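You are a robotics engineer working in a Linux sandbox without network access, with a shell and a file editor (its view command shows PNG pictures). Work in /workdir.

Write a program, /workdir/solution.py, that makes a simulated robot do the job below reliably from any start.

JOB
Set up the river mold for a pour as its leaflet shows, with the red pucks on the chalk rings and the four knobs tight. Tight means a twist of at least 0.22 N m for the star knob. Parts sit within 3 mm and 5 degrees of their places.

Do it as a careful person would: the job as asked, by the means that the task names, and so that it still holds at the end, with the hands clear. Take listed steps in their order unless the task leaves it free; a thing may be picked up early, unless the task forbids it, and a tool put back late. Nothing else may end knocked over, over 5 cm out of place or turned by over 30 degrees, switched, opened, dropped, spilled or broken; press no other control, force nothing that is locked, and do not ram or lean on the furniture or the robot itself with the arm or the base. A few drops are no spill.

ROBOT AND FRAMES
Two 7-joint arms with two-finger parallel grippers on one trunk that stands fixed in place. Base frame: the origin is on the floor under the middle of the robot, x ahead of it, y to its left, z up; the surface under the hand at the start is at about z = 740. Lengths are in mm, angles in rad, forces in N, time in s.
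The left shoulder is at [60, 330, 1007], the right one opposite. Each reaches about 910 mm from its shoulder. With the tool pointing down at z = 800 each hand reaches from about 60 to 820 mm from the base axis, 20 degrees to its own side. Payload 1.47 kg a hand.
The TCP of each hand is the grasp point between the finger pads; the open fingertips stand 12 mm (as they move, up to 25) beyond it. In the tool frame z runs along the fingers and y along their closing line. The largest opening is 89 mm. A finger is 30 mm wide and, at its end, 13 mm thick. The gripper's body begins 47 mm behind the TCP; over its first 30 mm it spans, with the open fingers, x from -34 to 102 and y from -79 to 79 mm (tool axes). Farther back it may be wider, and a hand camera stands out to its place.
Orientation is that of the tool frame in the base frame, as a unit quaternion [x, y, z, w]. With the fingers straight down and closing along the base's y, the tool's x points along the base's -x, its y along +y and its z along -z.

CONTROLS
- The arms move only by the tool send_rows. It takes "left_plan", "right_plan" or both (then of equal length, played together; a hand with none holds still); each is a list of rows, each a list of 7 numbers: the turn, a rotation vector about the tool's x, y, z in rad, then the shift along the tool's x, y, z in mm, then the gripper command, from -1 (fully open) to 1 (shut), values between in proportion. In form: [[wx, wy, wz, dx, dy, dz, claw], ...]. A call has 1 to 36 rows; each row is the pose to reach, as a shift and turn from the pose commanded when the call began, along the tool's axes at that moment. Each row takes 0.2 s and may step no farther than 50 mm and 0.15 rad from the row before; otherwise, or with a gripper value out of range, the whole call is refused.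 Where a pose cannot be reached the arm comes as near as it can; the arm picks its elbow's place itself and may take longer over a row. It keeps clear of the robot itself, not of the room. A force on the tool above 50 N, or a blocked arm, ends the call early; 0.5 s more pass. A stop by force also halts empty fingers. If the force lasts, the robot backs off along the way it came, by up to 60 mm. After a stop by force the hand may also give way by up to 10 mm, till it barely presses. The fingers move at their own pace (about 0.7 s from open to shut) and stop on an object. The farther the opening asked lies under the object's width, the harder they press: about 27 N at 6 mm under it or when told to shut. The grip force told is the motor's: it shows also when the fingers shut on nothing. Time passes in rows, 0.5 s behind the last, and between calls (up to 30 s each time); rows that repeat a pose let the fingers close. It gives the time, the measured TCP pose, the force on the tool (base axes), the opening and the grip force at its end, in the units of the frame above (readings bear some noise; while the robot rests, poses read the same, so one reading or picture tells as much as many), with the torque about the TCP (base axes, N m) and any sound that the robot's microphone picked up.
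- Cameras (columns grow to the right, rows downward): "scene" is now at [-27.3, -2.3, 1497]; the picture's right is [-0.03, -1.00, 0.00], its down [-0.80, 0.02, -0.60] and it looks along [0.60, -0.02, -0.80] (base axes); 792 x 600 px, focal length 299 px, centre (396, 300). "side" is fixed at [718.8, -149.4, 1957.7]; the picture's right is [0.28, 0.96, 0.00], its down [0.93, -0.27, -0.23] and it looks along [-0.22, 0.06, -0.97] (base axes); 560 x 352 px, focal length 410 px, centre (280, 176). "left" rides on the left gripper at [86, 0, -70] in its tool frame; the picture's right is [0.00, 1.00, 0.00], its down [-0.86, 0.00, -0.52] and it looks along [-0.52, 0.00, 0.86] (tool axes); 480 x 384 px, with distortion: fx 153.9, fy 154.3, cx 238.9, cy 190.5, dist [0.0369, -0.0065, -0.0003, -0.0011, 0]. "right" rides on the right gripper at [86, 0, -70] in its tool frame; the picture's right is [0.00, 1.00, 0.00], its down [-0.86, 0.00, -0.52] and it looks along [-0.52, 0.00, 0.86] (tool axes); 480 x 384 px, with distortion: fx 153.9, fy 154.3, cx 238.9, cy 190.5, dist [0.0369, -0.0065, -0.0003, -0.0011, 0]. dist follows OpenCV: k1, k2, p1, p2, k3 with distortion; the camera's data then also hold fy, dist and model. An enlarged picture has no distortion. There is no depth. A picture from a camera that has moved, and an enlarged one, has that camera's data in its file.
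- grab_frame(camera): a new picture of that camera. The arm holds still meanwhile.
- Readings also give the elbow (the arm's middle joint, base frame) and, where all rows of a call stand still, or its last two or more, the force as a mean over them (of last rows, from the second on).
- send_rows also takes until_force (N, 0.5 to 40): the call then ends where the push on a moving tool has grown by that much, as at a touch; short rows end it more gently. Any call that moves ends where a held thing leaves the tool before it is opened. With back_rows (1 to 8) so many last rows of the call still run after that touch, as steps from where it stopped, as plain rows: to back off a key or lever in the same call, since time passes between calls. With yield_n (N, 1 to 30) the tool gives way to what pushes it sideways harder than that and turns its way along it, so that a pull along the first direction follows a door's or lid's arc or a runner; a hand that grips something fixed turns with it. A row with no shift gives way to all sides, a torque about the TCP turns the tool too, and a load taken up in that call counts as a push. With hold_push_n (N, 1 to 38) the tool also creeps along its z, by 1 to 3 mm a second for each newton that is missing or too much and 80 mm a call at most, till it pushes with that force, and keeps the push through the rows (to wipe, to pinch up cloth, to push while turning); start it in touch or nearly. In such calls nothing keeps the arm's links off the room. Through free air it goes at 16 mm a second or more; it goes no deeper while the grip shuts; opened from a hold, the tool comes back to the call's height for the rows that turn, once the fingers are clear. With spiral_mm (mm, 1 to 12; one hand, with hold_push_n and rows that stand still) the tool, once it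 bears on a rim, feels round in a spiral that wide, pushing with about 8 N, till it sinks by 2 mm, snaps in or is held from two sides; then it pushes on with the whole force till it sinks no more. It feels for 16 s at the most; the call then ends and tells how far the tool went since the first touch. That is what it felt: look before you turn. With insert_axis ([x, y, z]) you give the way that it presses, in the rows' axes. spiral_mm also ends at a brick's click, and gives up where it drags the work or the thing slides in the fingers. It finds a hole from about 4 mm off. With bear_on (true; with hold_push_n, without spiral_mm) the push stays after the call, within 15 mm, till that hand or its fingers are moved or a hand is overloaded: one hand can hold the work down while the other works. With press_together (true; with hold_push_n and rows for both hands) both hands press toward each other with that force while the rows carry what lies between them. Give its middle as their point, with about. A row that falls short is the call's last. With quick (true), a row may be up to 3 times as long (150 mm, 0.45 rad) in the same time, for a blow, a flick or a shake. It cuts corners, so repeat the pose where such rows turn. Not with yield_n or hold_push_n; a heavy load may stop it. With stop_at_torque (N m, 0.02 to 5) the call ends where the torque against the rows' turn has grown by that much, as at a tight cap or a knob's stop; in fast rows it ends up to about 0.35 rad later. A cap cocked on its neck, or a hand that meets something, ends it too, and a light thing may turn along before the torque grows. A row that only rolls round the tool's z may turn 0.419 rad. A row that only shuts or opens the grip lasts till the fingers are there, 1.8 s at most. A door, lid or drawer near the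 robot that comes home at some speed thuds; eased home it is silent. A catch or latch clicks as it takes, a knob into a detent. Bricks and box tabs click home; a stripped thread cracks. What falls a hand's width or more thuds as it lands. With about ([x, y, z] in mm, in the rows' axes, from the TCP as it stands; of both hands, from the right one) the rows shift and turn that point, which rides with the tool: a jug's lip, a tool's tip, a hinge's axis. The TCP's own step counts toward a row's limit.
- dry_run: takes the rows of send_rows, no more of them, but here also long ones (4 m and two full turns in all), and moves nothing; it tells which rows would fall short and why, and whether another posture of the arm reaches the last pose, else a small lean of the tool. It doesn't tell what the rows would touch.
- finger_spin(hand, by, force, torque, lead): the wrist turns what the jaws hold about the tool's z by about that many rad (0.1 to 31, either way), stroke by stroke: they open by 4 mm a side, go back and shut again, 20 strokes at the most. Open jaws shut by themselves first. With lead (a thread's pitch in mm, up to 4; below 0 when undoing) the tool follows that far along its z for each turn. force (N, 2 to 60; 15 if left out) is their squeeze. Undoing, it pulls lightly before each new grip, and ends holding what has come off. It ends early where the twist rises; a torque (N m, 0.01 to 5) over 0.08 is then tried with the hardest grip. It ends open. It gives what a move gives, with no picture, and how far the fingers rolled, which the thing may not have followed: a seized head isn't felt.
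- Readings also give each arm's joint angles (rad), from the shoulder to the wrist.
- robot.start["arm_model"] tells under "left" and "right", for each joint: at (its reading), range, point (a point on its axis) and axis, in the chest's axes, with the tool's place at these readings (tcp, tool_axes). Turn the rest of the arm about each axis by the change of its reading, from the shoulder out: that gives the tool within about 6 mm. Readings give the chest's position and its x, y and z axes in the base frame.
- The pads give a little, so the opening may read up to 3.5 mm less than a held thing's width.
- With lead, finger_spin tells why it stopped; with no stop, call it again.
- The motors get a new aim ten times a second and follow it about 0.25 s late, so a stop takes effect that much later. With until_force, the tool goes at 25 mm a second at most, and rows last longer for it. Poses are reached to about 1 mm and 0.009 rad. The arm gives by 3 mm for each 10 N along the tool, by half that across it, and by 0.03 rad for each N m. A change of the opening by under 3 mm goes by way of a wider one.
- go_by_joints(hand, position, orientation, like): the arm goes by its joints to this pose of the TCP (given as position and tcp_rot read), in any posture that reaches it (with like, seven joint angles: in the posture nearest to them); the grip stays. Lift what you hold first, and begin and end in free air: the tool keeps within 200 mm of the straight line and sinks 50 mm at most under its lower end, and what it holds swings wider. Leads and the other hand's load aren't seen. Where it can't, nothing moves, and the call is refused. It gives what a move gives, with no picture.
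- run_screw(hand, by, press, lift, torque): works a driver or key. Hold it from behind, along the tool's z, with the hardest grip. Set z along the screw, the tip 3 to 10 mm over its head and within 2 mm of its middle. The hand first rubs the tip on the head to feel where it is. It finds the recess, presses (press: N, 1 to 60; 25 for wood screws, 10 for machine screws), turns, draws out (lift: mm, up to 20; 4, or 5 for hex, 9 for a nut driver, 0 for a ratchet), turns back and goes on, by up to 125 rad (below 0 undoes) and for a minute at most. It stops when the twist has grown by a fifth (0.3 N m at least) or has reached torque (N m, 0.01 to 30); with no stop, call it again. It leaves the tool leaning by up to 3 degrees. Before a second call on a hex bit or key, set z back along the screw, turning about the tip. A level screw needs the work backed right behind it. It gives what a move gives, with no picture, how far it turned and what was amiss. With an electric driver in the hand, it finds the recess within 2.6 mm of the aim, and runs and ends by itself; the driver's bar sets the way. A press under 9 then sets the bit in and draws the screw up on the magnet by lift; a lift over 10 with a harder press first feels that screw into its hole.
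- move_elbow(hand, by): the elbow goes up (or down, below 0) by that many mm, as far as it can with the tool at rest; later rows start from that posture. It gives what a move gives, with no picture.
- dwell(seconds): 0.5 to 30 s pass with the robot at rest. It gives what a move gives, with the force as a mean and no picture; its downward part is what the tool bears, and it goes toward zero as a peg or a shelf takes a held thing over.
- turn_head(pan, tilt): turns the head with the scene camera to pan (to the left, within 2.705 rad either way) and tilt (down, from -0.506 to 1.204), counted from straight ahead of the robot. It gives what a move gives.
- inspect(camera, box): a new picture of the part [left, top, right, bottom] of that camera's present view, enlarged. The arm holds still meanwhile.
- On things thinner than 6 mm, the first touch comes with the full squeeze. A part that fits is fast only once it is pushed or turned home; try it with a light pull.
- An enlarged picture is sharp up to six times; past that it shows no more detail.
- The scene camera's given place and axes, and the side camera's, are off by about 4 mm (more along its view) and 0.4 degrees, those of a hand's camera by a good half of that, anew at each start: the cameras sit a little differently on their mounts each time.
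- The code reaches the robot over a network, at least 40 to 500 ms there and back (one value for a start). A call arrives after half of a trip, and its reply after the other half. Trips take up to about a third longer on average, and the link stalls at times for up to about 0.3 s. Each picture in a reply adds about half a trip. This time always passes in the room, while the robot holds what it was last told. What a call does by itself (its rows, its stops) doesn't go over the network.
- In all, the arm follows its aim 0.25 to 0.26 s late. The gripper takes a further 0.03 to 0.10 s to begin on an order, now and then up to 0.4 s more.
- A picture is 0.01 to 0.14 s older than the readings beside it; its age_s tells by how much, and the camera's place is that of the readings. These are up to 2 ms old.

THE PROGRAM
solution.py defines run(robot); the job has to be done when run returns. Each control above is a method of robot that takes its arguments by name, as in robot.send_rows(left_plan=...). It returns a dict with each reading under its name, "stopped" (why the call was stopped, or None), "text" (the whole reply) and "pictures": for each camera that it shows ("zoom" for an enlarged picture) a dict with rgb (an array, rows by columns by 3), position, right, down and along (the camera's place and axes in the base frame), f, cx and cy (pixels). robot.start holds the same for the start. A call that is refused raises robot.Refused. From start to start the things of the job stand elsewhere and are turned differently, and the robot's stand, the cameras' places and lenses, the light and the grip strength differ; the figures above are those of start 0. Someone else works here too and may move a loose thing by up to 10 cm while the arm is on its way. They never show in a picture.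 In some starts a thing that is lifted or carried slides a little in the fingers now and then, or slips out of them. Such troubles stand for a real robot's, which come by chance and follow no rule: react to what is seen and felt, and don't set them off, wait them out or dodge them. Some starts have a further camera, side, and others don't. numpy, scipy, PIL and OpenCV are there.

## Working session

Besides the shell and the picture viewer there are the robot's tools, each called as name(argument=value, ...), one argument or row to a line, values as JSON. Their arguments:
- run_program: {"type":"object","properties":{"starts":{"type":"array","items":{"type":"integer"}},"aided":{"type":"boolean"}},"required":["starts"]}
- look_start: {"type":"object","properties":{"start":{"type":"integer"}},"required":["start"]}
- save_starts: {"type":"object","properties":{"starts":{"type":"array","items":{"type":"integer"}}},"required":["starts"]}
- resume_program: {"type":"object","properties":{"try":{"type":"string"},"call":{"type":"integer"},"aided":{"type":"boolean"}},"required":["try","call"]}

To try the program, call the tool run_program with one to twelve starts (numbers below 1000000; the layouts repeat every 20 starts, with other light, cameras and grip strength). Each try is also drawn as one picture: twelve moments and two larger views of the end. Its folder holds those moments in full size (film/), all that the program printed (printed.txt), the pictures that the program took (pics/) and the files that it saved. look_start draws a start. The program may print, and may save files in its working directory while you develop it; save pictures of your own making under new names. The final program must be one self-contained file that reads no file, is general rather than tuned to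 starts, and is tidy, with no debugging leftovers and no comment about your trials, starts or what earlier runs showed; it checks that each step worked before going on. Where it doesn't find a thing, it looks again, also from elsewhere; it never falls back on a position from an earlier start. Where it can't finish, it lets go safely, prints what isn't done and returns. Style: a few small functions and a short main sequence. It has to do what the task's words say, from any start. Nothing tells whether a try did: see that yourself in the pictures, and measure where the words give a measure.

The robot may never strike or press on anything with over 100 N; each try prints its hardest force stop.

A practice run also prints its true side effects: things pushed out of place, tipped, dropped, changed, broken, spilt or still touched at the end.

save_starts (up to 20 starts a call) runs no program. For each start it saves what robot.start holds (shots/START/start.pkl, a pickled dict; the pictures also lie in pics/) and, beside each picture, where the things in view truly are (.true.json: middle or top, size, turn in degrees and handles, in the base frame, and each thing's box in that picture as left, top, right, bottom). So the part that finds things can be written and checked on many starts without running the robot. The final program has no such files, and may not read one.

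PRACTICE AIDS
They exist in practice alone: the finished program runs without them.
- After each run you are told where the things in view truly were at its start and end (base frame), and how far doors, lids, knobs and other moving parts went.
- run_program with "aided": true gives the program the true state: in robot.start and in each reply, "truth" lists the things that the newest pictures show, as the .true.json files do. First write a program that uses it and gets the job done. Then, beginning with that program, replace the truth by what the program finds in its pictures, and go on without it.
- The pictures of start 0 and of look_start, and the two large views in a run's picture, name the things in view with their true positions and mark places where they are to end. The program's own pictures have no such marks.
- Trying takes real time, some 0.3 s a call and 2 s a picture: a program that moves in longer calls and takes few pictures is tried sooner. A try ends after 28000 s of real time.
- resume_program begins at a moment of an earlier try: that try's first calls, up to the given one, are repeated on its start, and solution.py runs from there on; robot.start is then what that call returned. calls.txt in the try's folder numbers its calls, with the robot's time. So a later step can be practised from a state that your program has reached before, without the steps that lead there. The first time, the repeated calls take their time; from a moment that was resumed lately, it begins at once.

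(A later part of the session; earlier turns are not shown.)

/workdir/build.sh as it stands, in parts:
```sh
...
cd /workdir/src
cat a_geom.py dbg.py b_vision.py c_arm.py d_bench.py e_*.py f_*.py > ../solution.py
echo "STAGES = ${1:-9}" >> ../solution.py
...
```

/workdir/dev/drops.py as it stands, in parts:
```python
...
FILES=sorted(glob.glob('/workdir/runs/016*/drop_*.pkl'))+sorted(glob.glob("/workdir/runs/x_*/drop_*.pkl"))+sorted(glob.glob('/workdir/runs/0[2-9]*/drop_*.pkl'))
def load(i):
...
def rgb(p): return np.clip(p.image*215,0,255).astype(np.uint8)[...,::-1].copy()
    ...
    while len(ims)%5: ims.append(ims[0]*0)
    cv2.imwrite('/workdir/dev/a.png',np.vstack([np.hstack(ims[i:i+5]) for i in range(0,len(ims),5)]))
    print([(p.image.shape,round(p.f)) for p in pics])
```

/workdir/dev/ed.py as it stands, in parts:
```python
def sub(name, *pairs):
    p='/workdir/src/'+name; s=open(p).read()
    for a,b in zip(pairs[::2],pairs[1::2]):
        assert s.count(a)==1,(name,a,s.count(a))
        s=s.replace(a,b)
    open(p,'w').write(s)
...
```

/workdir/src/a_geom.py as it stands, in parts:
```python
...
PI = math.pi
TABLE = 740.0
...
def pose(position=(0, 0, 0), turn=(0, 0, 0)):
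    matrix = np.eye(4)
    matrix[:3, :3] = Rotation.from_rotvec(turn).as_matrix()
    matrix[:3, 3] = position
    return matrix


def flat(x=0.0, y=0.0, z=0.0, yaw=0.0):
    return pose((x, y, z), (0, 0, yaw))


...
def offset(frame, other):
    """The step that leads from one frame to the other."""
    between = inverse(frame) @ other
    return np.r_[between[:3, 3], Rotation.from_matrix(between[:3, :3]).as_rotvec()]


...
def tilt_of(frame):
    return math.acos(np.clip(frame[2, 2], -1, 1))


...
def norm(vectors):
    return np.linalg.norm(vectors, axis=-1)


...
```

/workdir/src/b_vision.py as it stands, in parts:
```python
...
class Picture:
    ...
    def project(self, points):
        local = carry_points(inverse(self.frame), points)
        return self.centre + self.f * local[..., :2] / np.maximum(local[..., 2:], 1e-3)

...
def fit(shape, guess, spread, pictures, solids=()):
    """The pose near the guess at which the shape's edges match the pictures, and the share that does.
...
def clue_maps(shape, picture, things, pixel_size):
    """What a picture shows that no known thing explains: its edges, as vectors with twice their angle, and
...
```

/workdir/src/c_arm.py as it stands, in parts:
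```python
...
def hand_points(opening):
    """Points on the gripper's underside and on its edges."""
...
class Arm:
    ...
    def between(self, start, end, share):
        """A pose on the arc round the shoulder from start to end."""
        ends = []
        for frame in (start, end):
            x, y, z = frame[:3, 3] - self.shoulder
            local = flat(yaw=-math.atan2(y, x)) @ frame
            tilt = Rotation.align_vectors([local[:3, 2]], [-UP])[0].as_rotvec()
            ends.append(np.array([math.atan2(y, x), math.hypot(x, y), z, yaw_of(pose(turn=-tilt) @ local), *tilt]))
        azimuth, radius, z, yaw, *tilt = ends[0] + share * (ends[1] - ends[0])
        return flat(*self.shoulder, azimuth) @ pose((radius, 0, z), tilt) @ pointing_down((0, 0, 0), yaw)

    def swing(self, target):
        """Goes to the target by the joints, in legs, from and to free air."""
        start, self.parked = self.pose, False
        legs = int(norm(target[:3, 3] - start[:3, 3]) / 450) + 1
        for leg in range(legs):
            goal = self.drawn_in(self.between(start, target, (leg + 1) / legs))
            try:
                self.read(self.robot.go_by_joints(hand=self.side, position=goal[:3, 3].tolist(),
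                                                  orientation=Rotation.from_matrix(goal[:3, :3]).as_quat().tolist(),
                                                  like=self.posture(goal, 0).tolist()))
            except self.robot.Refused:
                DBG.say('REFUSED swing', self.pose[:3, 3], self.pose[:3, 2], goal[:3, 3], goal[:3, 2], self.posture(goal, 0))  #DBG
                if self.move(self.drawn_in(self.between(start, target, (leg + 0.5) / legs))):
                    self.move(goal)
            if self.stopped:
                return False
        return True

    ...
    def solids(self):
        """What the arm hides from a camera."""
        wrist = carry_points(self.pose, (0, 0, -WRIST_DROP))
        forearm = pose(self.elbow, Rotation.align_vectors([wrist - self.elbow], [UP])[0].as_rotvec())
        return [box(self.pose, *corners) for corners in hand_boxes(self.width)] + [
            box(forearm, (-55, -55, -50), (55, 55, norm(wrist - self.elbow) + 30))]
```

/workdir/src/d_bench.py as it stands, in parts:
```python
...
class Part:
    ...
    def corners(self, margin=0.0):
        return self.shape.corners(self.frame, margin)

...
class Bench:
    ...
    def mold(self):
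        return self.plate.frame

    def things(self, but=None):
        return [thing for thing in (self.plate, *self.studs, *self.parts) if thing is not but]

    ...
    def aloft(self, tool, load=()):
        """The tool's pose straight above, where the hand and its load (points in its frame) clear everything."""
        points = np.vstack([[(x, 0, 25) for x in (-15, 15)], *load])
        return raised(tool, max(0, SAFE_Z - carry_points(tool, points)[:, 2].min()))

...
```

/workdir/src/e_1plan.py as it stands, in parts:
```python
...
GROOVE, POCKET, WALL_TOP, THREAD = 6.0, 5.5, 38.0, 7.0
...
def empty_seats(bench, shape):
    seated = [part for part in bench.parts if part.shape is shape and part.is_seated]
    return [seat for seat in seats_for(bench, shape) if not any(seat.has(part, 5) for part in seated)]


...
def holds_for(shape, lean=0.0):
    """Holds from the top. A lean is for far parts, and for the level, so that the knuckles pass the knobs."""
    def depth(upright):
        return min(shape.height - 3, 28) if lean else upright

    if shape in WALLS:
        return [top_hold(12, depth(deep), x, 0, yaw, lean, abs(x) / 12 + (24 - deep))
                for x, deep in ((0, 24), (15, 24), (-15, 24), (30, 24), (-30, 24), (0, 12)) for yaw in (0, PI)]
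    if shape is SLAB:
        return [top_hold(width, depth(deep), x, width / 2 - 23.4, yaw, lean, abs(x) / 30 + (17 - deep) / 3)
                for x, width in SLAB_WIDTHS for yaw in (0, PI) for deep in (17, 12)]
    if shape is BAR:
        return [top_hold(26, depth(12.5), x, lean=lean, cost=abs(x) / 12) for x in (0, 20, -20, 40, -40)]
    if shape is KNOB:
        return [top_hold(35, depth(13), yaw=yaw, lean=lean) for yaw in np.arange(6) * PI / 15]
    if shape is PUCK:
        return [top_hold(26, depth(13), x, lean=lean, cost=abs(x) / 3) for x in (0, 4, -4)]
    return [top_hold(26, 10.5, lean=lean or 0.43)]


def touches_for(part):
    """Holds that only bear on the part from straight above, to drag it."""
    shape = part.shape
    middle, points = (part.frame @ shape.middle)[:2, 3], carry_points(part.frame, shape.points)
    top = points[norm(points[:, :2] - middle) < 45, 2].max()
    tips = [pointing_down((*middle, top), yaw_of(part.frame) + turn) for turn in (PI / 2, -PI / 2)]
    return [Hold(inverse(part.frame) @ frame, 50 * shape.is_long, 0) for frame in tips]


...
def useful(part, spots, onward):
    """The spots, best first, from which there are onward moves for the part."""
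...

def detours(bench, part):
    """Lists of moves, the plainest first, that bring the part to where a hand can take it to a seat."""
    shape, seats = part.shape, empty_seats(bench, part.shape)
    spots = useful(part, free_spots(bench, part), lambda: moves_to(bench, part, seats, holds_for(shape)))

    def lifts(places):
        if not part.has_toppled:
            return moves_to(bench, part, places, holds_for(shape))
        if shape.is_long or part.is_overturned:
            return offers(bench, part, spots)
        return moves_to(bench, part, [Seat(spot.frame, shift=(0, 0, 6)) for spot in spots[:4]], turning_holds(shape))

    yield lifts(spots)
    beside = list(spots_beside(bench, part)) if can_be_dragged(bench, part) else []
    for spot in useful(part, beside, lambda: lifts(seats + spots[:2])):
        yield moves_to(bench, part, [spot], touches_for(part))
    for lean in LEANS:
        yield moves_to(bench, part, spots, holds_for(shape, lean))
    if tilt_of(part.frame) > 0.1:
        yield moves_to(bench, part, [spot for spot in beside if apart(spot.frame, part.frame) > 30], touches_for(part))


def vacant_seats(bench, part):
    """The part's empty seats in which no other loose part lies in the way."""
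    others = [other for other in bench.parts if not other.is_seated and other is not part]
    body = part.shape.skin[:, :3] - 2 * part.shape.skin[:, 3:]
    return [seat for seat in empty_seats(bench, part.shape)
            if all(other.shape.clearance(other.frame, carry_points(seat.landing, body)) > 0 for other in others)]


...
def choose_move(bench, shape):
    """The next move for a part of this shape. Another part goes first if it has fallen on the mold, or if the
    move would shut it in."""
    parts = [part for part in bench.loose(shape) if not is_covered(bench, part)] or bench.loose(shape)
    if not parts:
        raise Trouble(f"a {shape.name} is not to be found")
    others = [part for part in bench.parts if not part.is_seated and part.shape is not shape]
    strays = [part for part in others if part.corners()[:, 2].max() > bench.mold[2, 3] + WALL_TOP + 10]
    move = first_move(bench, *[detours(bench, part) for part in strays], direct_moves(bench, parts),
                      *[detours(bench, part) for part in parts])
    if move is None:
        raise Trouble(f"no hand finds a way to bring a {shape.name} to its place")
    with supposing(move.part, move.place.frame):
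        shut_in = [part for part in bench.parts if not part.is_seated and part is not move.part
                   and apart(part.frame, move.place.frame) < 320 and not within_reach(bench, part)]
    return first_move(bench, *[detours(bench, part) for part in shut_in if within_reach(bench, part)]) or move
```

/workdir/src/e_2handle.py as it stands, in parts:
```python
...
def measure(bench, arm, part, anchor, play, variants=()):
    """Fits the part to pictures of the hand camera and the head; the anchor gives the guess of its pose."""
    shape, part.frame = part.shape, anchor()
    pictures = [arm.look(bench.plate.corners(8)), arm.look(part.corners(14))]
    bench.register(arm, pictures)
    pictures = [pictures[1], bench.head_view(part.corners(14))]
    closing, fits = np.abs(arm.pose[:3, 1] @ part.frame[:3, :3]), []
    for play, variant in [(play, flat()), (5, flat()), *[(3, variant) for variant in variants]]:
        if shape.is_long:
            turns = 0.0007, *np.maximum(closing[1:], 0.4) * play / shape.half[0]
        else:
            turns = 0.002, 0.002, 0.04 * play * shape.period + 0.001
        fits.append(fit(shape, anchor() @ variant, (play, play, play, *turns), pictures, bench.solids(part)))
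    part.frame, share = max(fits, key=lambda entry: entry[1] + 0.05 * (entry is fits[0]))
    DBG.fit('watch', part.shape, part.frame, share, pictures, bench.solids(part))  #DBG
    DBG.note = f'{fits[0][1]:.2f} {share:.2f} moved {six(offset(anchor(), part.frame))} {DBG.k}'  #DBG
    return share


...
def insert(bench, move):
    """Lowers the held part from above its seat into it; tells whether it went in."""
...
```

```bash
cd /workdir; cat runs/017*/log.txt runs/02[34]*/log.txt | grep -E "\] (watch|check) " | awk '$4!=$5' | sed 's/  */ /g' | awk '{d=$5-$4; printf "%.2f %s\n", d, $0}' | sort -n | cut -c1-170 | head -90; cat runs/017*/log.txt runs/02[34]*/log.txt | grep -cE "\] (watch|check) "
```

```text
0.05 [1281s #1021] watch 0.82 0.87 moved [ 1.6 0.1 -1.8 -0.2 -16.6 -1.2] 319 off [ 1.5 0.7 121.6 -0.3 -17.5 -0.2]
0.05 [139s #83] watch 0.69 0.74 moved [ 0.4 -0.2 -2.2 0. -2.2 0.3] 27 off [-0.7 0.2 0.1 -3. -3.3 3.4]
0.05 [431s #331] watch 0.22 0.27 moved [ -3.8 0.1 1.5 0. -20.9 4.8] 111 off [ -3.7 -0.2 21.3 -2.1 -18.2 5.9]
0.05 [474s #263] watch 0.81 0.86 moved [ 1.4 -0.1 0.2 0. -10.5 0.9] 77 off [ 0.9 0. -0. 1.8 0.4 -0.2]
0.05 [615s #400] watch 0.57 0.62 moved [-1.4 -0.1 -1.2 -0.1 7.9 -2.4] 103 off [-1.5 0.2 48.6 2. 1.1 -1. ]
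0.05 [746s #559] watch 0.83 0.88 moved [ 4.9 -0.3 -0.6 -0.1 -13.5 -0.1] 169 off [ 4.1 0.4 123.5 -1. -10.8 -4.5]
0.05 [950s #717] check 0.75 0.80 moved [-0.6 -0.8 0.3 -0. 0. -0. ] 209 off [ 0.1 -0.7 0.3 -1.6 -4. -0.1] at [509.91 -4.93 803.29]
0.06 [1088s #701] watch 0.79 0.85 moved [-1.2 -0.2 -0.3 -0. 10. 3.6] 201 off [-1.2 -0.1 59.5 -0.8 10.3 2.8]
0.06 [1311s #753] watch 0.52 0.58 moved [-2.7 0.6 -1. -0.2 -0.1 8.4] 250 off [-3.1 -1. 37.1 -1.3 -4.4 12.6]
0.06 [1342s #1079] watch 0.79 0.85 moved [ 1.3 0.1 -1. 0. 0.3 -0.4] 339 off [ -0.1 0.4 122.4 -1.7 0.1 3.5]
0.06 [278s #132] watch 0.64 0.70 moved [ 0.7 0.1 0.1 -0. 3.9 3.3] 37 off [ 0.3 -0. 48.9 -5.4 3. 1.7]
0.06 [314s #150] watch 0.59 0.65 moved [ 0.4 -0.4 -3.1 -0. 5.7 0.8] 41 off [ -0.4 -0.7 106.8 1.9 4.1 2.6]
0.06 [322s #162] watch 0.48 0.54 moved [ 0.7 -0.1 1.3 -0.1 -10.2 -3.6] 47 off [ 0.4 0.5 6.6 -1.8 -6.4 -6.8]
0.06 [378s #254] watch 0.66 0.72 moved [-0.2 -0.3 0.1 0. -0.9 -7.1] 69 off [ 1. 0.5 7.8 -3.5 -1.1 -6.5]
0.06 [684s #501] watch 0.76 0.82 moved [-1.2 0.5 -0.2 -0.2 -8.7 -1. ] 149 off [ -1.4 -0. 123.9 0.9 -5.7 0.3]
0.06 [705s #480] watch 0.75 0.81 moved [-0.6 -0.1 -0.6 0. -0. -0. ] 158 off [-0.5 0.8 -0.8 1.6 1.6 -5.2]
0.06 [875s #424] watch 0.55 0.61 moved [ 0.7 -0.5 0.7 -0.1 -13.8 -6.9] 106 off [-0.4 0.1 0.6 0.6 -8.5 -6.9]
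0.06 [959s #605] watch 0.76 0.82 moved [-1.3 -0.1 -1.2 -0. 0. -0. ] 171 off [-0.7 0.2 -0. -0.7 1.1 5.3]
0.07 [210s #155] watch 0.69 0.76 moved [-0.2 -0. 3.7 0. 0.7 0.1] 47 off [-0.8 -0.1 42.3 -1.3 1.3 0.2]
0.07 [2136s #1678] watch 0.60 0.67 moved [-1.3 -0.3 -1.1 0. 4.7 -1.1] 507 off [ 0.2 -0.1 108.5 2.4 1.8 -4.3]
0.07 [2560s #1392] check 0.58 0.65 moved [-0.2 0.6 0.4 -0. -0.1 2.3] 375 off [-0.3 0.2 0.1 2.3 -1.2 10.8] at [553.94 -54.81 846.09]
0.07 [342s #224] check 0.57 0.64 moved [ 1.6 4. -1.7 -0. -1.1 -0.7] 68 off [ 1.6 4. -1.7 -0. -1.1 -0.7] at [ 480.51 -131.08 779.25]
0.07 [408s #266] watch 0.42 0.49 moved [ -2.6 2.3 4. -0.2 53.4 -38.9] 75 off [ -1.9 2.5 7.1 -4.3 47. -37.3]
0.07 [421s #280] check 0.70 0.77 moved [ 0.2 4.3 -0.2 0. 0.3 -6.6] 84 off [ 0.2 4.3 -0.2 0. 0.3 -6.6] at [ 549.98 -129.31 780.78]
0.07 [441s #282] watch 0.75 0.82 moved [-0.5 -0. -0.9 0. 17.2 2.4] 75 off [-1.6 -0.3 -0.5 2.8 10. 2.1]
0.07 [441s #344] watch 0.60 0.67 moved [ -0.6 -0.1 0.2 0. -24.4 0.7] 117 off [ 5.8 -1.5 57.9 -10.6 22.9 -38.4]
0.07 [486s #323] watch 0.81 0.88 moved [ 0.5 0.1 0. 0.1 -8.5 -1.7] 93 off [ 1.2 0.4 0.2 -2.8 -10.5 -4.5]
0.07 [653s #484] watch 0.65 0.72 moved [ 0. 0. 1.4 -0. 14.6 -1. ] 151 off [-0.4 1.1 35.9 -3.4 18. -3.6]
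0.07 [657s #471] watch 0.86 0.93 moved [-0.5 -0.1 -0.4 -0. -0. -0. ] 139 off [-1.3 -0.7 -1.7 -3.8 0.6 -0.8]
0.07 [689s #571] watch 0.63 0.70 moved [ 0.5 0.5 -1.4 0. 35.7 14.4] 195 off [ 0.1 1.4 102.2 -0.5 34. 9.4]
0.07 [792s #595] watch 0.85 0.92 moved [ 0.7 0.1 0.6 -0.1 -4.2 -2. ] 181 off [-0.1 -1. 6.3 -0.1 -3.7 -2.5]
0.07 [827s #497] watch 0.65 0.72 moved [ 1.1 -0.1 0.9 -0. -0. -0. ] 137 off [ 0.5 -1.5 0.9 0.8 -1.1 -4.4]
0.08 [1135s #896] watch 0.80 0.88 moved [ 5.3 -0.2 0.3 -0.1 -13.4 -0.4] 279 off [ 5. -0.2 124.5 -3.2 -10.8 -3.4]
0.08 [1148s #910] check 0.81 0.89 moved [-1. -0. 2.5 -0. -9.3 0.6] 285 off [ -1.9 0.3 3.3 1.2 -18.2 0.8] at [582.37 95.7 787.33]
0.08 [192s #137] watch 0.80 0.88 moved [-0.2 0. -0.7 -0. -0.4 -4.5] 39 off [-1.1 -0. -0.5 2.3 -0.4 -7. ]
0.08 [196s #134] watch 0.57 0.65 moved [-1.1 -0.2 2.7 0. 3.8 -1.8] 43 off [ -2.3 1.9 112. -1.5 5.2 -1.2]
0.08 [207s #115] watch 0.40 0.48 moved [ 4.6 11.2 -5.9 -0. 2.1 -4.2] 27 off [ 5.4 12. 103.8 -1. 4.7 -8. ]
0.08 [248s #195] watch 0.56 0.64 moved [-1.2 0.1 -0.8 0. -4. -1. ] 67 off [-1.3 -0.8 41.3 3.2 -6.8 -6. ]
0.08 [2493s #1943] watch 0.81 0.89 moved [-1.3 0.1 -1.2 0. -0. -0. ] 577 off [-1.8 -0.3 -0.3 0.2 -5.7 -4.9]
0.08 [250s #199] watch 0.41 0.49 moved [ 0.1 -0. 0. -0. -3.6 2.4] 69 off [-0.9 -0. 49.7 -3.6 1.8 -3.4]
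0.08 [333s #187] watch 0.60 0.68 moved [-2.2 -0.6 -0.1 -0.1 -2.2 1.3] 45 off [-1.9 0.3 0.4 0.7 -4.2 0.2]
0.08 [441s #252] watch 0.67 0.75 moved [-0.2 -0.6 -0.3 -0. -3.9 7.5] 77 off [-0.3 -0.7 43. -1. -3.4 0.6]
0.08 [590s #375] check 0.68 0.76 moved [ 0.1 -0.7 1. 0. -0. 0. ] 120 off [ 0.6 -0.8 0.1 4. 1. -3.9] at [ 470.37 -206.15 803.09]
0.08 [667s #439] watch 0.74 0.82 moved [-2.3 0.3 -2.3 0.1 -0. -0. ] 142 off [-2.1 -1.6 -0.4 -4.1 1. -0.4]
0.08 [783s #645] watch 0.68 0.76 moved [-0.4 -0.2 1.5 -0. 3.4 -0.1] 215 off [-0.5 -0.8 -0.3 24.1 0.3 0.1]
0.08 [860s #337] watch 0.53 0.61 moved [ 0.9 0.1 0.3 -0.1 9.3 2. ] 80 off [-0.2 0. 48.8 0. 11.7 3.4]
0.08 [862s #655] watch 0.78 0.86 moved [ 3. 0.2 1. 0.1 -35.3 -4.6] 199 off [ 2. 0.3 123.7 -1.6 -34. -6.1]
0.08 [923s #573] check 0.79 0.87 moved [ 0.8 0.3 -0. 0. -0. -0. ] 159 off [ 1.6 -0.2 -0. -3.7 3.6 2.1] at [611.72 -3.94 802.96]
0.09 [1328s #645] watch 0.85 0.94 moved [-1.9 0.4 -1.6 -0. 0. -0. ] 176 off [-0.6 -0.1 -1.7 -1.2 -1.8 -1.1]
0.09 [1618s #729] watch 0.80 0.89 moved [-1.2 0. -2.1 -0. -0. -0. ] 234 off [-0.9 0.9 -0.3 1.8 -0.9 -5.7]
0.09 [208s #151] watch 0.49 0.58 moved [-1.2 -0. -4.6 0.1 -4.1 0.2] 45 off [-1.1 0.8 44.3 -1.4 -1.6 0.9]
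0.09 [212s #159] watch 0.75 0.84 moved [ 0. 0. -1.6 -0.1 -20.8 -1.6] 53 off [ -0.2 -0.3 6. -1.6 -21.3 -4.3]
0.09 [2142s #1686] watch 0.60 0.69 moved [ 0.3 -0.1 1. 0. -31.6 -2.6] 511 off [ 0.5 -2.5 42.8 -2.6 -23.7 -0.5]
0.09 [280s #143] watch 0.76 0.85 moved [-1.4 -0.1 2.8 0.1 -8.2 -1.9] 33 off [ -1. -0.3 2.4 -0.6 -12.9 0.3]
0.09 [342s #205] watch 0.72 0.81 moved [-0.9 0.1 -1.2 0. 12. -0.1] 60 off [-1.2 0.1 -0.7 -0.7 14.6 -1.8]
0.09 [408s #307] watch 0.24 0.33 moved [ 2.7 -7. -0. -0. 9. 36.1] 99 off [ 3.7 -7.3 21.6 -0.3 15.4 39.7]
0.09 [432s #274] watch 0.56 0.65 moved [ 0.1 -0.2 -0.7 -0. -22.9 1.7] 71 off [ -1.6 -2. 49. -1.3 -24.1 2.3]
0.09 [451s #269] check 0.78 0.87 moved [-0.6 -0.6 -0.7 -0.1 45.4 -0.3] 71 off [-3. -0.6 0.4 -0.1 13.6 -1.1] at [568.84 161.32 784.39]
0.09 [585s #389] watch 0.48 0.57 moved [-2.9 -1.3 0.1 -0. -1. -2.3] 115 off [-2.9 -0.7 -0.6 1.6 -0.1 -2.6]
0.10 [1010s #788] check 0.73 0.83 moved [-0.2 -0.3 -0.6 -0.1 7.9 3. ] 245 off [ 0.7 -0.4 0.1 -2.6 -1. -0.2] at [444.96 95.11 784.08]
0.10 [131s #75] watch 0.78 0.88 moved [-0.5 0.5 1.5 -0.2 -9.5 0.9] 23 off [ 0.1 -0.2 111.7 0.5 -9.3 -1.3]
0.10 [165s #116] watch 0.65 0.75 moved [ -0.2 -0. -0.1 -0.1 -10.8 3.6] 37 off [-0.6 -0.5 7.5 -5.2 -9.9 3. ]
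0.10 [200s #147] watch 0.43 0.53 moved [ 1.6 -0.7 1.2 0. 22.8 15.8] 47 off [ 2. -0.8 110.7 -2.7 22.7 16.5]
0.10 [226s #169] watch 0.55 0.65 moved [ 0.7 -0.1 -1.6 0.1 3. -0. ] 49 off [ 1.3 -2. 44.5 4.6 10.5 -3.9]
0.10 [272s #128] watch 0.56 0.66 moved [-0.6 0.4 -1.5 -0. -6.4 5.4] 35 off [ 0.1 -0.8 108.6 3.8 -4.4 5.5]
0.10 [287s #189] watch 0.71 0.81 moved [ 1.9 0.1 -1.3 0. -57.1 1.2] 51 off [ 1.8 0.6 0.6 0.9 -59.1 -0.2]
0.10 [434s #336] watch 0.34 0.44 moved [ -1.8 4.8 6.5 -0.8 328.3 -6.8] 113 off [ 6.3 1.8 132.4 -7.3 331.5 55.1]
0.10 [471s #327] watch 0.37 0.47 moved [ 0.3 7.8 1.7 1.6 27.1 -105. ] 101 off [ -0.2 7.5 -0.1 -2.3 23.2 -108.7]
0.10 [718s #575] watch 0.74 0.84 moved [-1.2 0.1 -0.8 -0. -0. 1.6] 169 off [-2. 1.3 59. 2. 3.8 2.2]
0.10 [829s #627] watch 0.77 0.87 moved [-1.5 0.2 -2.1 -0. 16. 2. ] 185 off [-2.5 -0.2 58.2 1.8 11.7 0.9]
0.11 [170s #111] watch 0.58 0.69 moved [-1.8 -0.5 -5.3 -0. 23. -1.4] 33 off [ -2.1 0.1 105.6 1.3 22.9 -1.2]
0.11 [2329s #1806] watch 0.65 0.76 moved [ -0.1 -0.3 -0.8 -0. -12.3 4.6] 541 off [ -1.4 0.2 42.3 4.8 -11.2 -5.4]
0.11 [240s #187] watch 0.55 0.66 moved [ 1.7 -0.1 -0.8 -0. -44.3 1.7] 63 off [ 2.9 0.8 37.2 -2.9 -58.1 6.6]
0.11 [383s #199] watch 0.37 0.48 moved [-2.5 -4.6 -0.1 0. -7.2 58.7] 55 off [-1.8 -4. 0.7 7. -9.7 57.7]
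0.11 [410s #227] watch 0.71 0.82 moved [-0.1 -0.2 -0.6 0. 24.2 6.8] 69 off [-0.3 0. -0.3 0.3 17.6 5.5]
0.11 [524s #313] check 0.58 0.69 moved [ 0.3 5. 0.2 0. -6.7 8.7] 97 off [ 0.3 5. 0.2 0. -6.7 8.7] at [ 548.26 -129.56 781.24]
0.11 [616s #470] watch 0.72 0.83 moved [-2.2 0. -1.9 -0. 0. -0. ] 135 off [-2.7 0.1 -0.3 -5.2 4.5 0.8]
0.12 [1380s #1111] watch 0.74 0.86 moved [ 0.8 -0.3 -1.2 0.1 -18.2 -0.5] 349 off [ 2. 0.1 122.8 -1.5 -20.6 -0.5]
0.12 [411s #270] watch 0.22 0.34 moved [ 2.5 -2.4 -1. 0. -0.4 43.4] 77 off [ 2.5 -5.2 45.8 5.8 4. 43.5]
0.12 [450s #352] watch 0.55 0.67 moved [ 4.4 0.1 1.9 -0. 44. -7. ] 121 off [ 5.4 -1.2 55.3 4.5 56.6 -6.6]
0.12 [459s #360] watch 0.64 0.76 moved [ 0.8 -0.1 1.1 -0. 54.2 -3. ] 125 off [ 2.3 0.2 52. -1.5 54.4 -6.7]
0.12 [769s #452] check 0.68 0.80 moved [-0. 4.5 -1. -0.1 -1. 1. ] 123 off [-0.4 0.5 -0.3 75.9 -1. 0.6] at [630.66 -79.53 796.71]
0.13 [1324s #650] watch 0.51 0.64 moved [ -1.5 0.2 -0.5 -0. 0.1 -16.3] 206 off [ -1.5 0.3 -0.5 2.7 1.2 -17. ]
0.13 [384s #242] watch 0.42 0.55 moved [ 1.2 -0.3 5.6 0.1 -70.7 -5.2] 63 off [ 1.7 -0.4 116. 0.3 -69.2 -4.6]
0.13 [506s #344] watch 0.74 0.87 moved [ -0.7 0.7 -5.4 -0. -15.7 -2.6] 99 off [ -1.1 0.5 118.9 -1.1 -13.6 -7.6]
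0.13 [631s #454] check 0.78 0.91 moved [-0.5 -0.3 1.4 0.2 -4.5 -0.5] 135 off [ 0.8 -0.4 1.2 -6.3 -7.7 6.2] at [515.05 95.06 785.24]
0.13 [655s #453] check 0.69 0.82 moved [ 1.4 0.1 -2.3 0. -24.8 -1.1] 135 off [ 0. -0.6 -0.8 3.4 -22.9 -1.8] at [ 415.44 -164.69 796.21]
0.13 [715s #495] watch 0.60 0.73 moved [-0.2 -0.8 0.1 -0.1 3.1 -8.2] 143 off [-0.9 0.8 44.9 1. 1.4 -7.9]
0.14 [412s #274] watch 0.30 0.44 moved [ 4.7 1.2 6.3 0. 47.2 -17.4] 79 off [ 7.8 -2.3 53.5 7. 51.7 26. ]
0.15 [1065s #835] watch 0.72 0.87 moved [ 1.7 0. 0.4 0. -15. -1.1] 259 off [ 1.9 -0.4 123.3 -0.7 -13.5 -2.2]
1661
```

```bash
cd /workdir; cp -r src /tmp/src_ctx6; cat > /tmp/e.py <<'EOF'
import sys; sys.path.insert(0,'/workdir/dev')
from ed import *
sub('e_2handle.py',
'''        fits.append(fit(shape, anchor() @ variant, (play, play, play, *turns), pictures, bench.solids(part)))
    part.frame, share = max(fits, key=lambda entry: entry[1] + 0.05 * (entry is fits[0]))
''',
'''        guess, spread = anchor() @ variant, (play, play, play if arm.is_holding else 1.5, *turns)
        frame, share = fit(shape, guess, spread, pictures, bench.solids(part))
        fits.append((frame, share, share - 0.008 * norm(offset(guess, frame)[:3]) - 0.03 * bool(fits)))
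    part.frame, share, _ = max(fits, key=lambda entry: entry[2])
''')
sub('e_1plan.py',
'''    shape, seats = part.shape, empty_seats(bench, part.shape)
    spots = useful(''',
'''    shape = part.shape
    seats = empty_seats(bench, shape) if part.has_toppled or lies_on_top(bench, part) else vacant_seats(bench, part)
    spots = useful(''',
'''def detours(bench, part):''',
'''def lies_on_top(bench, part):
    return (part.frame @ part.shape.middle)[2, 3] > bench.mold[2, 3] + 25


def detours(bench, part):''',
'''    others = [part for part in bench.parts if not part.is_seated and part.shape is not shape]
    strays = [part for part in others if part.corners()[:, 2].max() > bench.mold[2, 3] + WALL_TOP + 10]
''',
'''    strays = [part for part in bench.parts if not part.is_seated and part.shape is not shape and lies_on_top(bench, part)]
''',
'''                for x, deep in ((0, 24), (15, 24), (-15, 24), (30, 24), (-30, 24), (0, 12)) for yaw in (0, PI)]''',
'''                for x in (0, 15, -15, 30, -30) for deep in (24, 12) for yaw in (0, PI)]''')
sub('d_bench.py',
'''        points = np.vstack([[(x, 0, 25) for x in (-15, 15)], *load])
''',
'''        points = np.vstack([hand_points(18), *load])
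''')
sub('c_arm.py',
'''        """A pose on the arc round the shoulder from start to end."""''',
'''        """A pose on the arc round the shoulder from start to end; it arches upward if the tool's lean changes."""''',
'''        return flat(*self.shoulder, azimuth) @ pose((radius, 0, z), tilt)''',
'''        z += min(100, 130 * abs(tilt_of(start) - tilt_of(end))) * math.sin(PI * share)
        return flat(*self.shoulder, azimuth) @ pose((radius, 0, z), tilt)''',
'''        legs = int(norm(target[:3, 3] - start[:3, 3]) / 450) + 1
''',
'''        legs = int(norm(target[:3, 3] - start[:3, 3]) / 450 + abs(tilt_of(start) - tilt_of(target)) / 0.4) + 1
''')
EOF
python3 /tmp/e.py; ./build.sh; cat dev/plan.py dev/h.py dev/hh.sh dev/drops.py; (time python3 dev/plan.py 2>&1 | tail -30)
```

```text
1684 ../solution.py
import sys,time,pickle; sys.path.insert(0,'/workdir/dev')
from tr import truth
exec(open('/workdir/solution.py').read())
NM={'long mold wall':LONG_WALL,'short mold wall':SHORT_WALL,'walnut slab':SLAB,'clamp bar':BAR,'hold-down puck':PUCK,'bubble level':LEVEL,'star knob':KNOB}
def tpose(t):
    sh=NM[t['name']]; yaw=np.radians(t['yaw'])+(PI/2 if sh in(SHORT_WALL,BAR) else 0)
    return flat(t['centre'][0],t['centre'][1],TABLE+sh.height,yaw)
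class R: pass
DBG.say=lambda *a:0
LF={0:(300,54),2:(322,-16),15:(310,-108),1:(280,60),3:(290,70),6:(272,10),7:(268,40),8:(310,-30),9:(304,26),10:(308,-20),11:(286,50),12:(264,102),13:(258,-70),14:(272,-70),16:(296,0),17:(310,-68)}
plates=pickle.load(open('/workdir/dev/plates.pkl','rb'))
def make(i):
    r=R(); r.start=pickle.load(open(f'/workdir/shots/{i}/start.pkl','rb')); r.start.setdefault('stopped',None); r.start['text']=''
    b=Bench(r); b.plate=Part(PLATE,flat(*plates[i],759)); b.studs=[Part(shape, b.mold @ flat(x, y, shape.height)) for x, y in STUDS for shape in (STUD, NUT)]
    b.parts=[Part(NM[t['name']],tpose(t)) for t in truth(i)]
    b.leaflet=b.mold@flat(*LF.get(i,(285,0)),-19,-PI/2)
    return b
def sim(b):
    out=[]; t0=time.time(); last=None
    for k in range(40):
        shape=next_shape(b)
        if not shape: break
        if shape is not last: out.append('|'); last=shape
        try: m=choose_move(b,shape)
        except Trouble as e:
            out.append(f'FAIL({shape.name} {[p.frame[:2,3] for p in b.loose(shape)]})'); break
        p=m.part; p.frame=(m.seat or m.onward[0]).frame; p.is_seated=any(s.has(p) for s in empty_seats(b,p.shape))
        out.append(f"{m.arm.side[0]}{'' if p.is_seated else '*'}{'' if p.shape is shape else p.shape.name}{'' if m.hold.depth else 'D'}{'' if m.seat else 'H'}:{m.cost:.0f}")
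    return ' '.join(out)+f' {time.time()-t0:.0f}s'
if __name__=='__main__':
  from st import DBG as _
  for i in map(int,sys.argv[1:]) if sys.argv[1:] else range(20):
    b=make(i); b.parts.append(Part(KNOB,b.mold@flat(190,-260 if i%2 else 240,1)))
    print(i,plates[i],sim(b),flush=True)
import sys; sys.path.insert(0,'/workdir/dev')
import drops, os
from drops import *
os.makedirs('/tmp/h',exist_ok=True); os.chdir('/tmp/h')
for k in ('EK','AW'):
    if k in os.environ: setattr(drops,k,float(os.environ[k]))
for i in map(int,sys.argv[1:]):
    b,shape,site,pics,tr=load(i); t0=time.time()
    g,q=b.locate(shape,pics,site[:2],25 if 'x_near' in FILES[i] else 220); t1=time.time()
    m=(g@shape.middle)[:3,3]; tilt=np.degrees(tilt_of(g))
    t=min(tr,key=lambda t:norm(np.array(t['centre'])-m)) if tr else dict(centre=[0,0,0],tilt=0)
    e=norm(np.array(t['centre'])-m); dt=abs(tilt-t['tilt'])
    if shape in TWO_FACED: dt=min(dt,abs(180-tilt-t['tilt']))
    print(i,shape.name,'OK ' if e<5 and dt<12 else 'BAD',f"share {q:.2f} tot {max(r[0] for r in DBG.rated):.2f} err {e:.0f} tilt {tilt:.0f}/{t['tilt']} {t1-t0:.0f}s",flush=True)
    DBG.k=i-1; DBG.fit('h',shape,g,q,pics,b.solids())
#!/bin/bash
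export OMP_NUM_THREADS=1; cd /workdir; a=(); b=(); k=0
for i in ${@:-$(seq 0 48)}; do if ((k++%2)); then a+=($i); else b+=($i); fi; done
python3 dev/h.py ${a[@]} > /tmp/ha 2>&1 & python3 dev/h.py ${b[@]} > /tmp/hb 2>&1; wait; cat /tmp/ha /tmp/hb | sort -k2,2 -k1,1n
import sys,glob,pickle,time
exec(open('/workdir/solution.py').read())
DBG.say=lambda *a:0
SH={s.name:s for s in list(globals().values()) if isinstance(s,Shape)}
NM={'long wall':'long mold wall','short wall':'short mold wall','slab':'walnut slab','clamp bar':'clamp bar','puck':'hold-down puck','level':'bubble level','knob':'star knob'}
FILES=sorted(glob.glob('/workdir/runs/016*/drop_*.pkl'))+sorted(glob.glob("/workdir/runs/x_*/drop_*.pkl"))+sorted(glob.glob('/workdir/runs/0[2-9]*/drop_*.pkl'))
def load(i):
    d=pickle.load(open(FILES[i],'rb')); pics=[]
    for q in d['pics']:
        p=Picture.__new__(Picture); p.__dict__.update(q); p.image=p.image.astype(np.float32); pics.append(p)
    b=Bench.__new__(Bench); th=[Part(SH[n],f) for n,f in d['things']]
    b.plate,b.studs,b.parts,b.leaflet=th[0],th[1:9],th[9:],d['leaflet']
    shape=SH[d['shape']]
    known=[p.frame[:3,3] for p in b.parts if p.shape is shape]
    tr=[t for t in d['truth'] if t['name']==NM[shape.name] and all(norm(np.array(t['centre'][:2])-k[:2])>4 for k in known)]
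    return b,shape,d['site'],pics,tr
def rgb(p): return np.clip(p.image*215,0,255).astype(np.uint8)[...,::-1].copy()
if __name__=='__main__':
    ims=[]
    for i in range(len(FILES)):
        b,shape,site,pics,tr=load(i)
        if shape.half[0]>30 or not tr: continue
        for t in tr[-1:] if len(tr)==1 else [min(tr,key=lambda t:norm(np.array(t['centre'][:2])-site[:2]))]:
            row=[]
            for p in pics:
                u=p.project(np.array(t['centre'],float)); s=int(60*p.f/norm(p.frame[:3,3]-t['centre']))
                row.append(cv2.resize(cv2.getRectSubPix(rgb(p),(s,s),tuple(map(float,u))),(130,130),interpolation=cv2.INTER_CUBIC))
            im=np.hstack(row); cv2.putText(im,f"{i} {shape.name} t{t['tilt']} z{t['centre'][2]:.0f} d{norm(np.array(t['centre'][:2])-site[:2]):.0f}",(2,12),0,0.45,(0,255,255),1); ims.append(im)
    while len(ims)%5: ims.append(ims[0]*0)
    cv2.imwrite('/workdir/dev/a.png',np.vstack([np.hstack(ims[i:i+5]) for i in range(0,len(ims),5)]))
    print([(p.image.shape,round(p.f)) for p in pics])
0 (515, -80) | l:3 l:3 | l:3 l:3 | r:4 r:9 | l:4 l:4 r:4 l:4 | r:3 r:3 | l:3 r:3 r:3 l*:5 r:3 | l:9 13s
1 (515, 20) | l:3 l:3 | l:3 l:3 | r:4 r:5 | l:4 l:4 l:4 l:5 | r:3 r:3 | r:3 l:3 r:3 l:3 | l:9 8s
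2 (465, -30) | l:3 l:3 | l:3 l:3 | r:4 r*D:3 r:5 | l:4 l:4 l:4 l:11 | r:3 r:3 | r:3 l:3 l:3 r:9 | l:9 18s
3 (465, -80) | l:3 l:3 | l:3 l:3 | r:4 r:6 | r:4 l:4 l:4 l:4 | r:3 r:3 | r:3 l:3 r:3 r:3 | l:9 11s
4 (515, -30) | l:3 l:3 | l:3 l:3 | r:4 r:6 | l:4 l:4 l:4 r:4 | r:3 r:3 | l:3 r:3 r:3 l:3 | l:9 11s
5 (465, -80) | l:3 l:5 | l:3 r:3 | r:4 r:9 | l:4 l:4 l:4 l:4 | r:3 r:3 | r:3 r:3 r:3 l:3 | l:9 11s
6 (515, -180) | l:3 r:3 | l:3 l*:3 r:3 | r:4 r:5 | l:4 l:4 r:4 r:9 | r:3 r:3 | r:3 r:3 l:3 l*:10 r:3 | l:9 18s
7 (565, -130) | l:3 r:5 | l:3 l*:6 r:3 | r:4 r*D:3 r:5 | r:4 l:4 l:4 l:5 | r:3 r:3 | r:3 r:3 r*:11 r:3 r*:5 r:3 | l:9 19s
8 (415, -30) | l:3 r:10 | l:3 l:5 | r:4 r:8 | r:4 l:4 l:4 l:5 | r:3 r:3 | l:3 l:3 r:3 l:3 | l:9 13s
9 (565, -130) | l:3 r:3 | l:3 r:8 | r:4 r:5 | l:4 l:4 l:5 l*:3 r:5 | r:3 r:3 | l:3 r:3 r:3 r*:5 r:3 | l:9 14s
10 (515, -30) | l:3 l:3 | l:3 l:3 | r:4 r:5 | l:4 l:4 l:4 l:4 | r:3 r:3 | l:3 r:3 r:3 l:3 | l:9 8s
11 (465, 20) | l:3 l:3 | l:3 l:3 | r:4 r:5 | l:4 l:4 l:4 r:5 | r:3 r:3 | r:3 l:3 r:3 r:3 | l:9 10s
12 (565, -80) | l:3 l:4 | r:3 l:3 | r:4 r:5 | l:4 l:4 l:5 l*:5 r:5 | r:3 r:3 | r:3 l:9 l*:5 l:3 l*:5 r:3 | l:9 14s
13 (465, -130) | l:3 l:3 | r:3 r:4 | r:4 r:5 | l:4 l:4 l:4 r:4 | r:3 r:3 | r:3 r:3 l:3 r*:12 r:3 | l:9 15s
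14 (515, -130) | l:3 r:3 | l:3 l*:3 r:3 | r:4 r:7 | r:4 r:4 l:4 r:5 | r:3 r:3 | r:3 l:3 r:3 r:9 | l:9 17s
15 (565, -180) | l:3 l*:3 r:3 | l:3 r:8 | r:4 r:5 | l:4 r:5 l:5 l*:9 r:4 | r:3 r:3 | r:3 r:3 r:3 r*:5 l:3 | l:9 15s
16 (465, -30) | l:3 l:3 | l:3 l:3 | r:4 r:5 | l:4 l:4 l:4 l:5 | r:3 r:3 | l:3 l:3 r:3 l:3 | r:9 11s
17 (515, -130) | l:3 r:3 | l:3 r:3 | r:4 r:5 | l:4 l:4 l:4 r:5 | r:3 r:3 | r:3 r:3 r:3 r:9 | r:9 9s
18 (465, -30) | l:3 l:6 | l:3 l:3 | r:4 r:5 | l:4 l:4 l:4 l:4 | r:3 r:3 | r:3 l:3 l:3 l:3 | l:9 7s
19 (465, -30) | l:4 l:11 | l:3 l:3 | r:4 r:5 | l:4 l:4 l:4 l:4 | r:3 r:3 | r:3 r:3 l:3 l:3 | l:9 12s
real	4m15.416s
user	4m15.182s
sys	0m0.151s
```

```bash
cd /workdir; python3 - <<'EOF'
import sys; sys.path.insert(0,'dev')
from drops import *
for i,f in enumerate(FILES):
    d=pickle.load(open(f,'rb'))
    print(i,d['shape'],end='; ')
EOF
echo; dev/hh.sh 50 54 57 51 52; ls /tmp/h | head -80
```

```text
0 long wall; 1 clamp bar; 2 puck; 3 short wall; 4 knob; 5 slab; 6 level; 7 slab; 8 level; 9 clamp bar; 10 short wall; 11 knob; 12 puck; 13 slab; 14 clamp bar; 15 knob; 16 puck; 17 short wall; 18 puck; 19 knob; 20 long wall; 21 slab; 22 level; 23 clamp bar; 24 slab; 25 clamp bar; 26 knob; 27 puck; 28 level; 29 clamp bar; 30 knob; 31 puck; 32 clamp bar; 33 knob; 34 level; 35 clamp bar; 36 knob; 37 knob; 38 knob; 39 level; 40 knob; 41 knob; 42 short wall; 43 long wall; 44 knob; 45 slab; 46 puck; 47 clamp bar; 48 level; 49 short wall; 50 knob; 51 knob; 52 level; 53 long wall; 54 knob; 55 long wall; 56 clamp bar; 57 knob; 58 knob; 59 knob; 60 knob; 61 long wall; 62 long wall; 63 short wall; 64 slab; 65 short wall; 66 slab; 67 puck; 68 knob; 69 knob; 70 level; 71 level; 72 level; 73 long wall; 74 short wall; 75 knob; 76 slab; 77 knob; 78 knob; 79 long wall; 80 short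 wall; 81 short wall; 82 knob; 83 short wall; 84 puck; 
50 knob BAD share 0.54 tot 0.54 err 4 tilt 158/90 13s
51 knob OK  share 0.72 tot 0.72 err 3 tilt 90/90 12s
54 knob BAD share 0.67 tot 0.67 err 8 tilt 132/90 13s
57 knob BAD share 0.56 tot 0.56 err 8 tilt 138/90 13s
52 level OK  share 1.21 tot 1.21 err 1 tilt 180/180 12s
d000_h.jpg
d001_h.jpg
d002_h.jpg
d003_h.jpg
d004_h.jpg
d005_h.jpg
d006_h.jpg
d007_h.jpg
d008_h.jpg
d009_h.jpg
d010_h.jpg
d011_h.jpg
d012_h.jpg
d013_h.jpg
d014_h.jpg
d015_h.jpg
d016_h.jpg
d017_h.jpg
d018_h.jpg
d019_h.jpg
d020_h.jpg
d021_h.jpg
d022_h.jpg
d023_h.jpg
d024_h.jpg
d025_h.jpg
d026_h.jpg
d027_h.jpg
d028_h.jpg
d029_h.jpg
d030_h.jpg
d031_h.jpg
d032_h.jpg
d033_h.jpg
d034_h.jpg
d035_h.jpg
d036_h.jpg
d037_h.jpg
d038_h.jpg
d039_h.jpg
d040_h.jpg
d041_h.jpg
d042_h.jpg
d043_h.jpg
d044_h.jpg
d045_h.jpg
d046_h.jpg
d047_h.jpg
d048_h.jpg
d049_h.jpg
d050_h.jpg
d051_h.jpg
d052_h.jpg
d053_h.jpg
d054_h.jpg
d055_h.jpg
d056_h.jpg
d057_h.jpg
d058_h.jpg
d901_g.jpg
d902_g.jpg
d903_g.jpg
d904_g.jpg
d905_g.jpg
```

```bash
cd /workdir; dev/hh.sh 4 11 15 19 26 30 33 36 37 38 40 41 44 58 59 60 68 69 75 77 78 82; cat > dev/kk.py <<'EOF'
import sys; sys.path.insert(0,'/workdir/dev')
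from drops import *
rows=[]
for i in map(int,sys.argv[1:]):
    b,shape,site,pics,tr=load(i)
    t=min(tr,key=lambda t:norm(np.array(t['centre'][:2])-site[:2]))
    row=[]
    for p in pics:
        u=p.project(np.array(t['centre'],float)); s=int(70*p.f/norm(p.frame[:3,3]-t['centre']))
        c=clue_maps(shape,p,b.things(),norm(p.frame[:3,3]-(*site[:2],TABLE))/p.f)
        cm=np.dstack([norm(c[...,:2])*255,np.clip(c[...,2],0,1)*200,np.clip(-c[...,2],0,1)*120]).astype(np.uint8)
        for im in (rgb(p),cm):
            row.append(cv2.resize(cv2.getRectSubPix(im,(s,s),tuple(map(float,u))),(220,220),interpolation=cv2.INTER_CUBIC))
    im=np.hstack(row); cv2.putText(im,f"{i} t{t['tilt']} z{t['centre'][2]:.0f} px {s}",(2,12),0,0.45,(0,255,255),1); rows.append(im)
cv2.imwrite('/workdir/dev/a.png',np.vstack(rows))
EOF
python3 dev/kk.py 50 54 57 51
```

```text
4 knob OK  share 1.01 tot 1.01 err 2 tilt 41/43 13s
11 knob OK  share 0.99 tot 0.99 err 1 tilt 90/90 13s
15 knob BAD share 0.57 tot 0.57 err 8 tilt 28/180 12s
19 knob OK  share 1.09 tot 1.09 err 2 tilt 40/41 13s
26 knob BAD share 0.95 tot 0.95 err 966 tilt 0/0 13s
30 knob OK  share 1.04 tot 1.04 err 1 tilt 180/180 13s
33 knob BAD share 0.73 tot 0.73 err 10 tilt 90/90 13s
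36 knob BAD share 0.43 tot 0.43 err 95 tilt 106/90 14s
37 knob OK  share 0.97 tot 0.97 err 1 tilt 89/90 13s
38 knob BAD share 0.62 tot 0.62 err 928 tilt 157/0 13s
40 knob OK  share 1.08 tot 1.08 err 1 tilt 0/0 13s
41 knob OK  share 1.08 tot 1.08 err 1 tilt 0/0 13s
44 knob OK  share 1.01 tot 1.01 err 0 tilt 43/41 14s
58 knob OK  share 1.01 tot 1.01 err 0 tilt 41/43 14s
59 knob BAD share 0.61 tot 0.61 err 1 tilt 145/90 14s
60 knob BAD share 0.83 tot 0.83 err 3 tilt 14/0 14s
68 knob OK  share 1.10 tot 1.10 err 1 tilt 180/180 14s
69 knob OK  share 1.04 tot 1.04 err 1 tilt 180/180 15s
75 knob BAD share 0.91 tot 0.91 err 919 tilt 90/0 14s
77 knob OK  share 1.00 tot 1.00 err 1 tilt 180/180 14s
78 knob OK  share 1.10 tot 1.10 err 1 tilt 42/43 14s
82 knob OK  share 0.88 tot 0.88 err 2 tilt 180/180 15s
```

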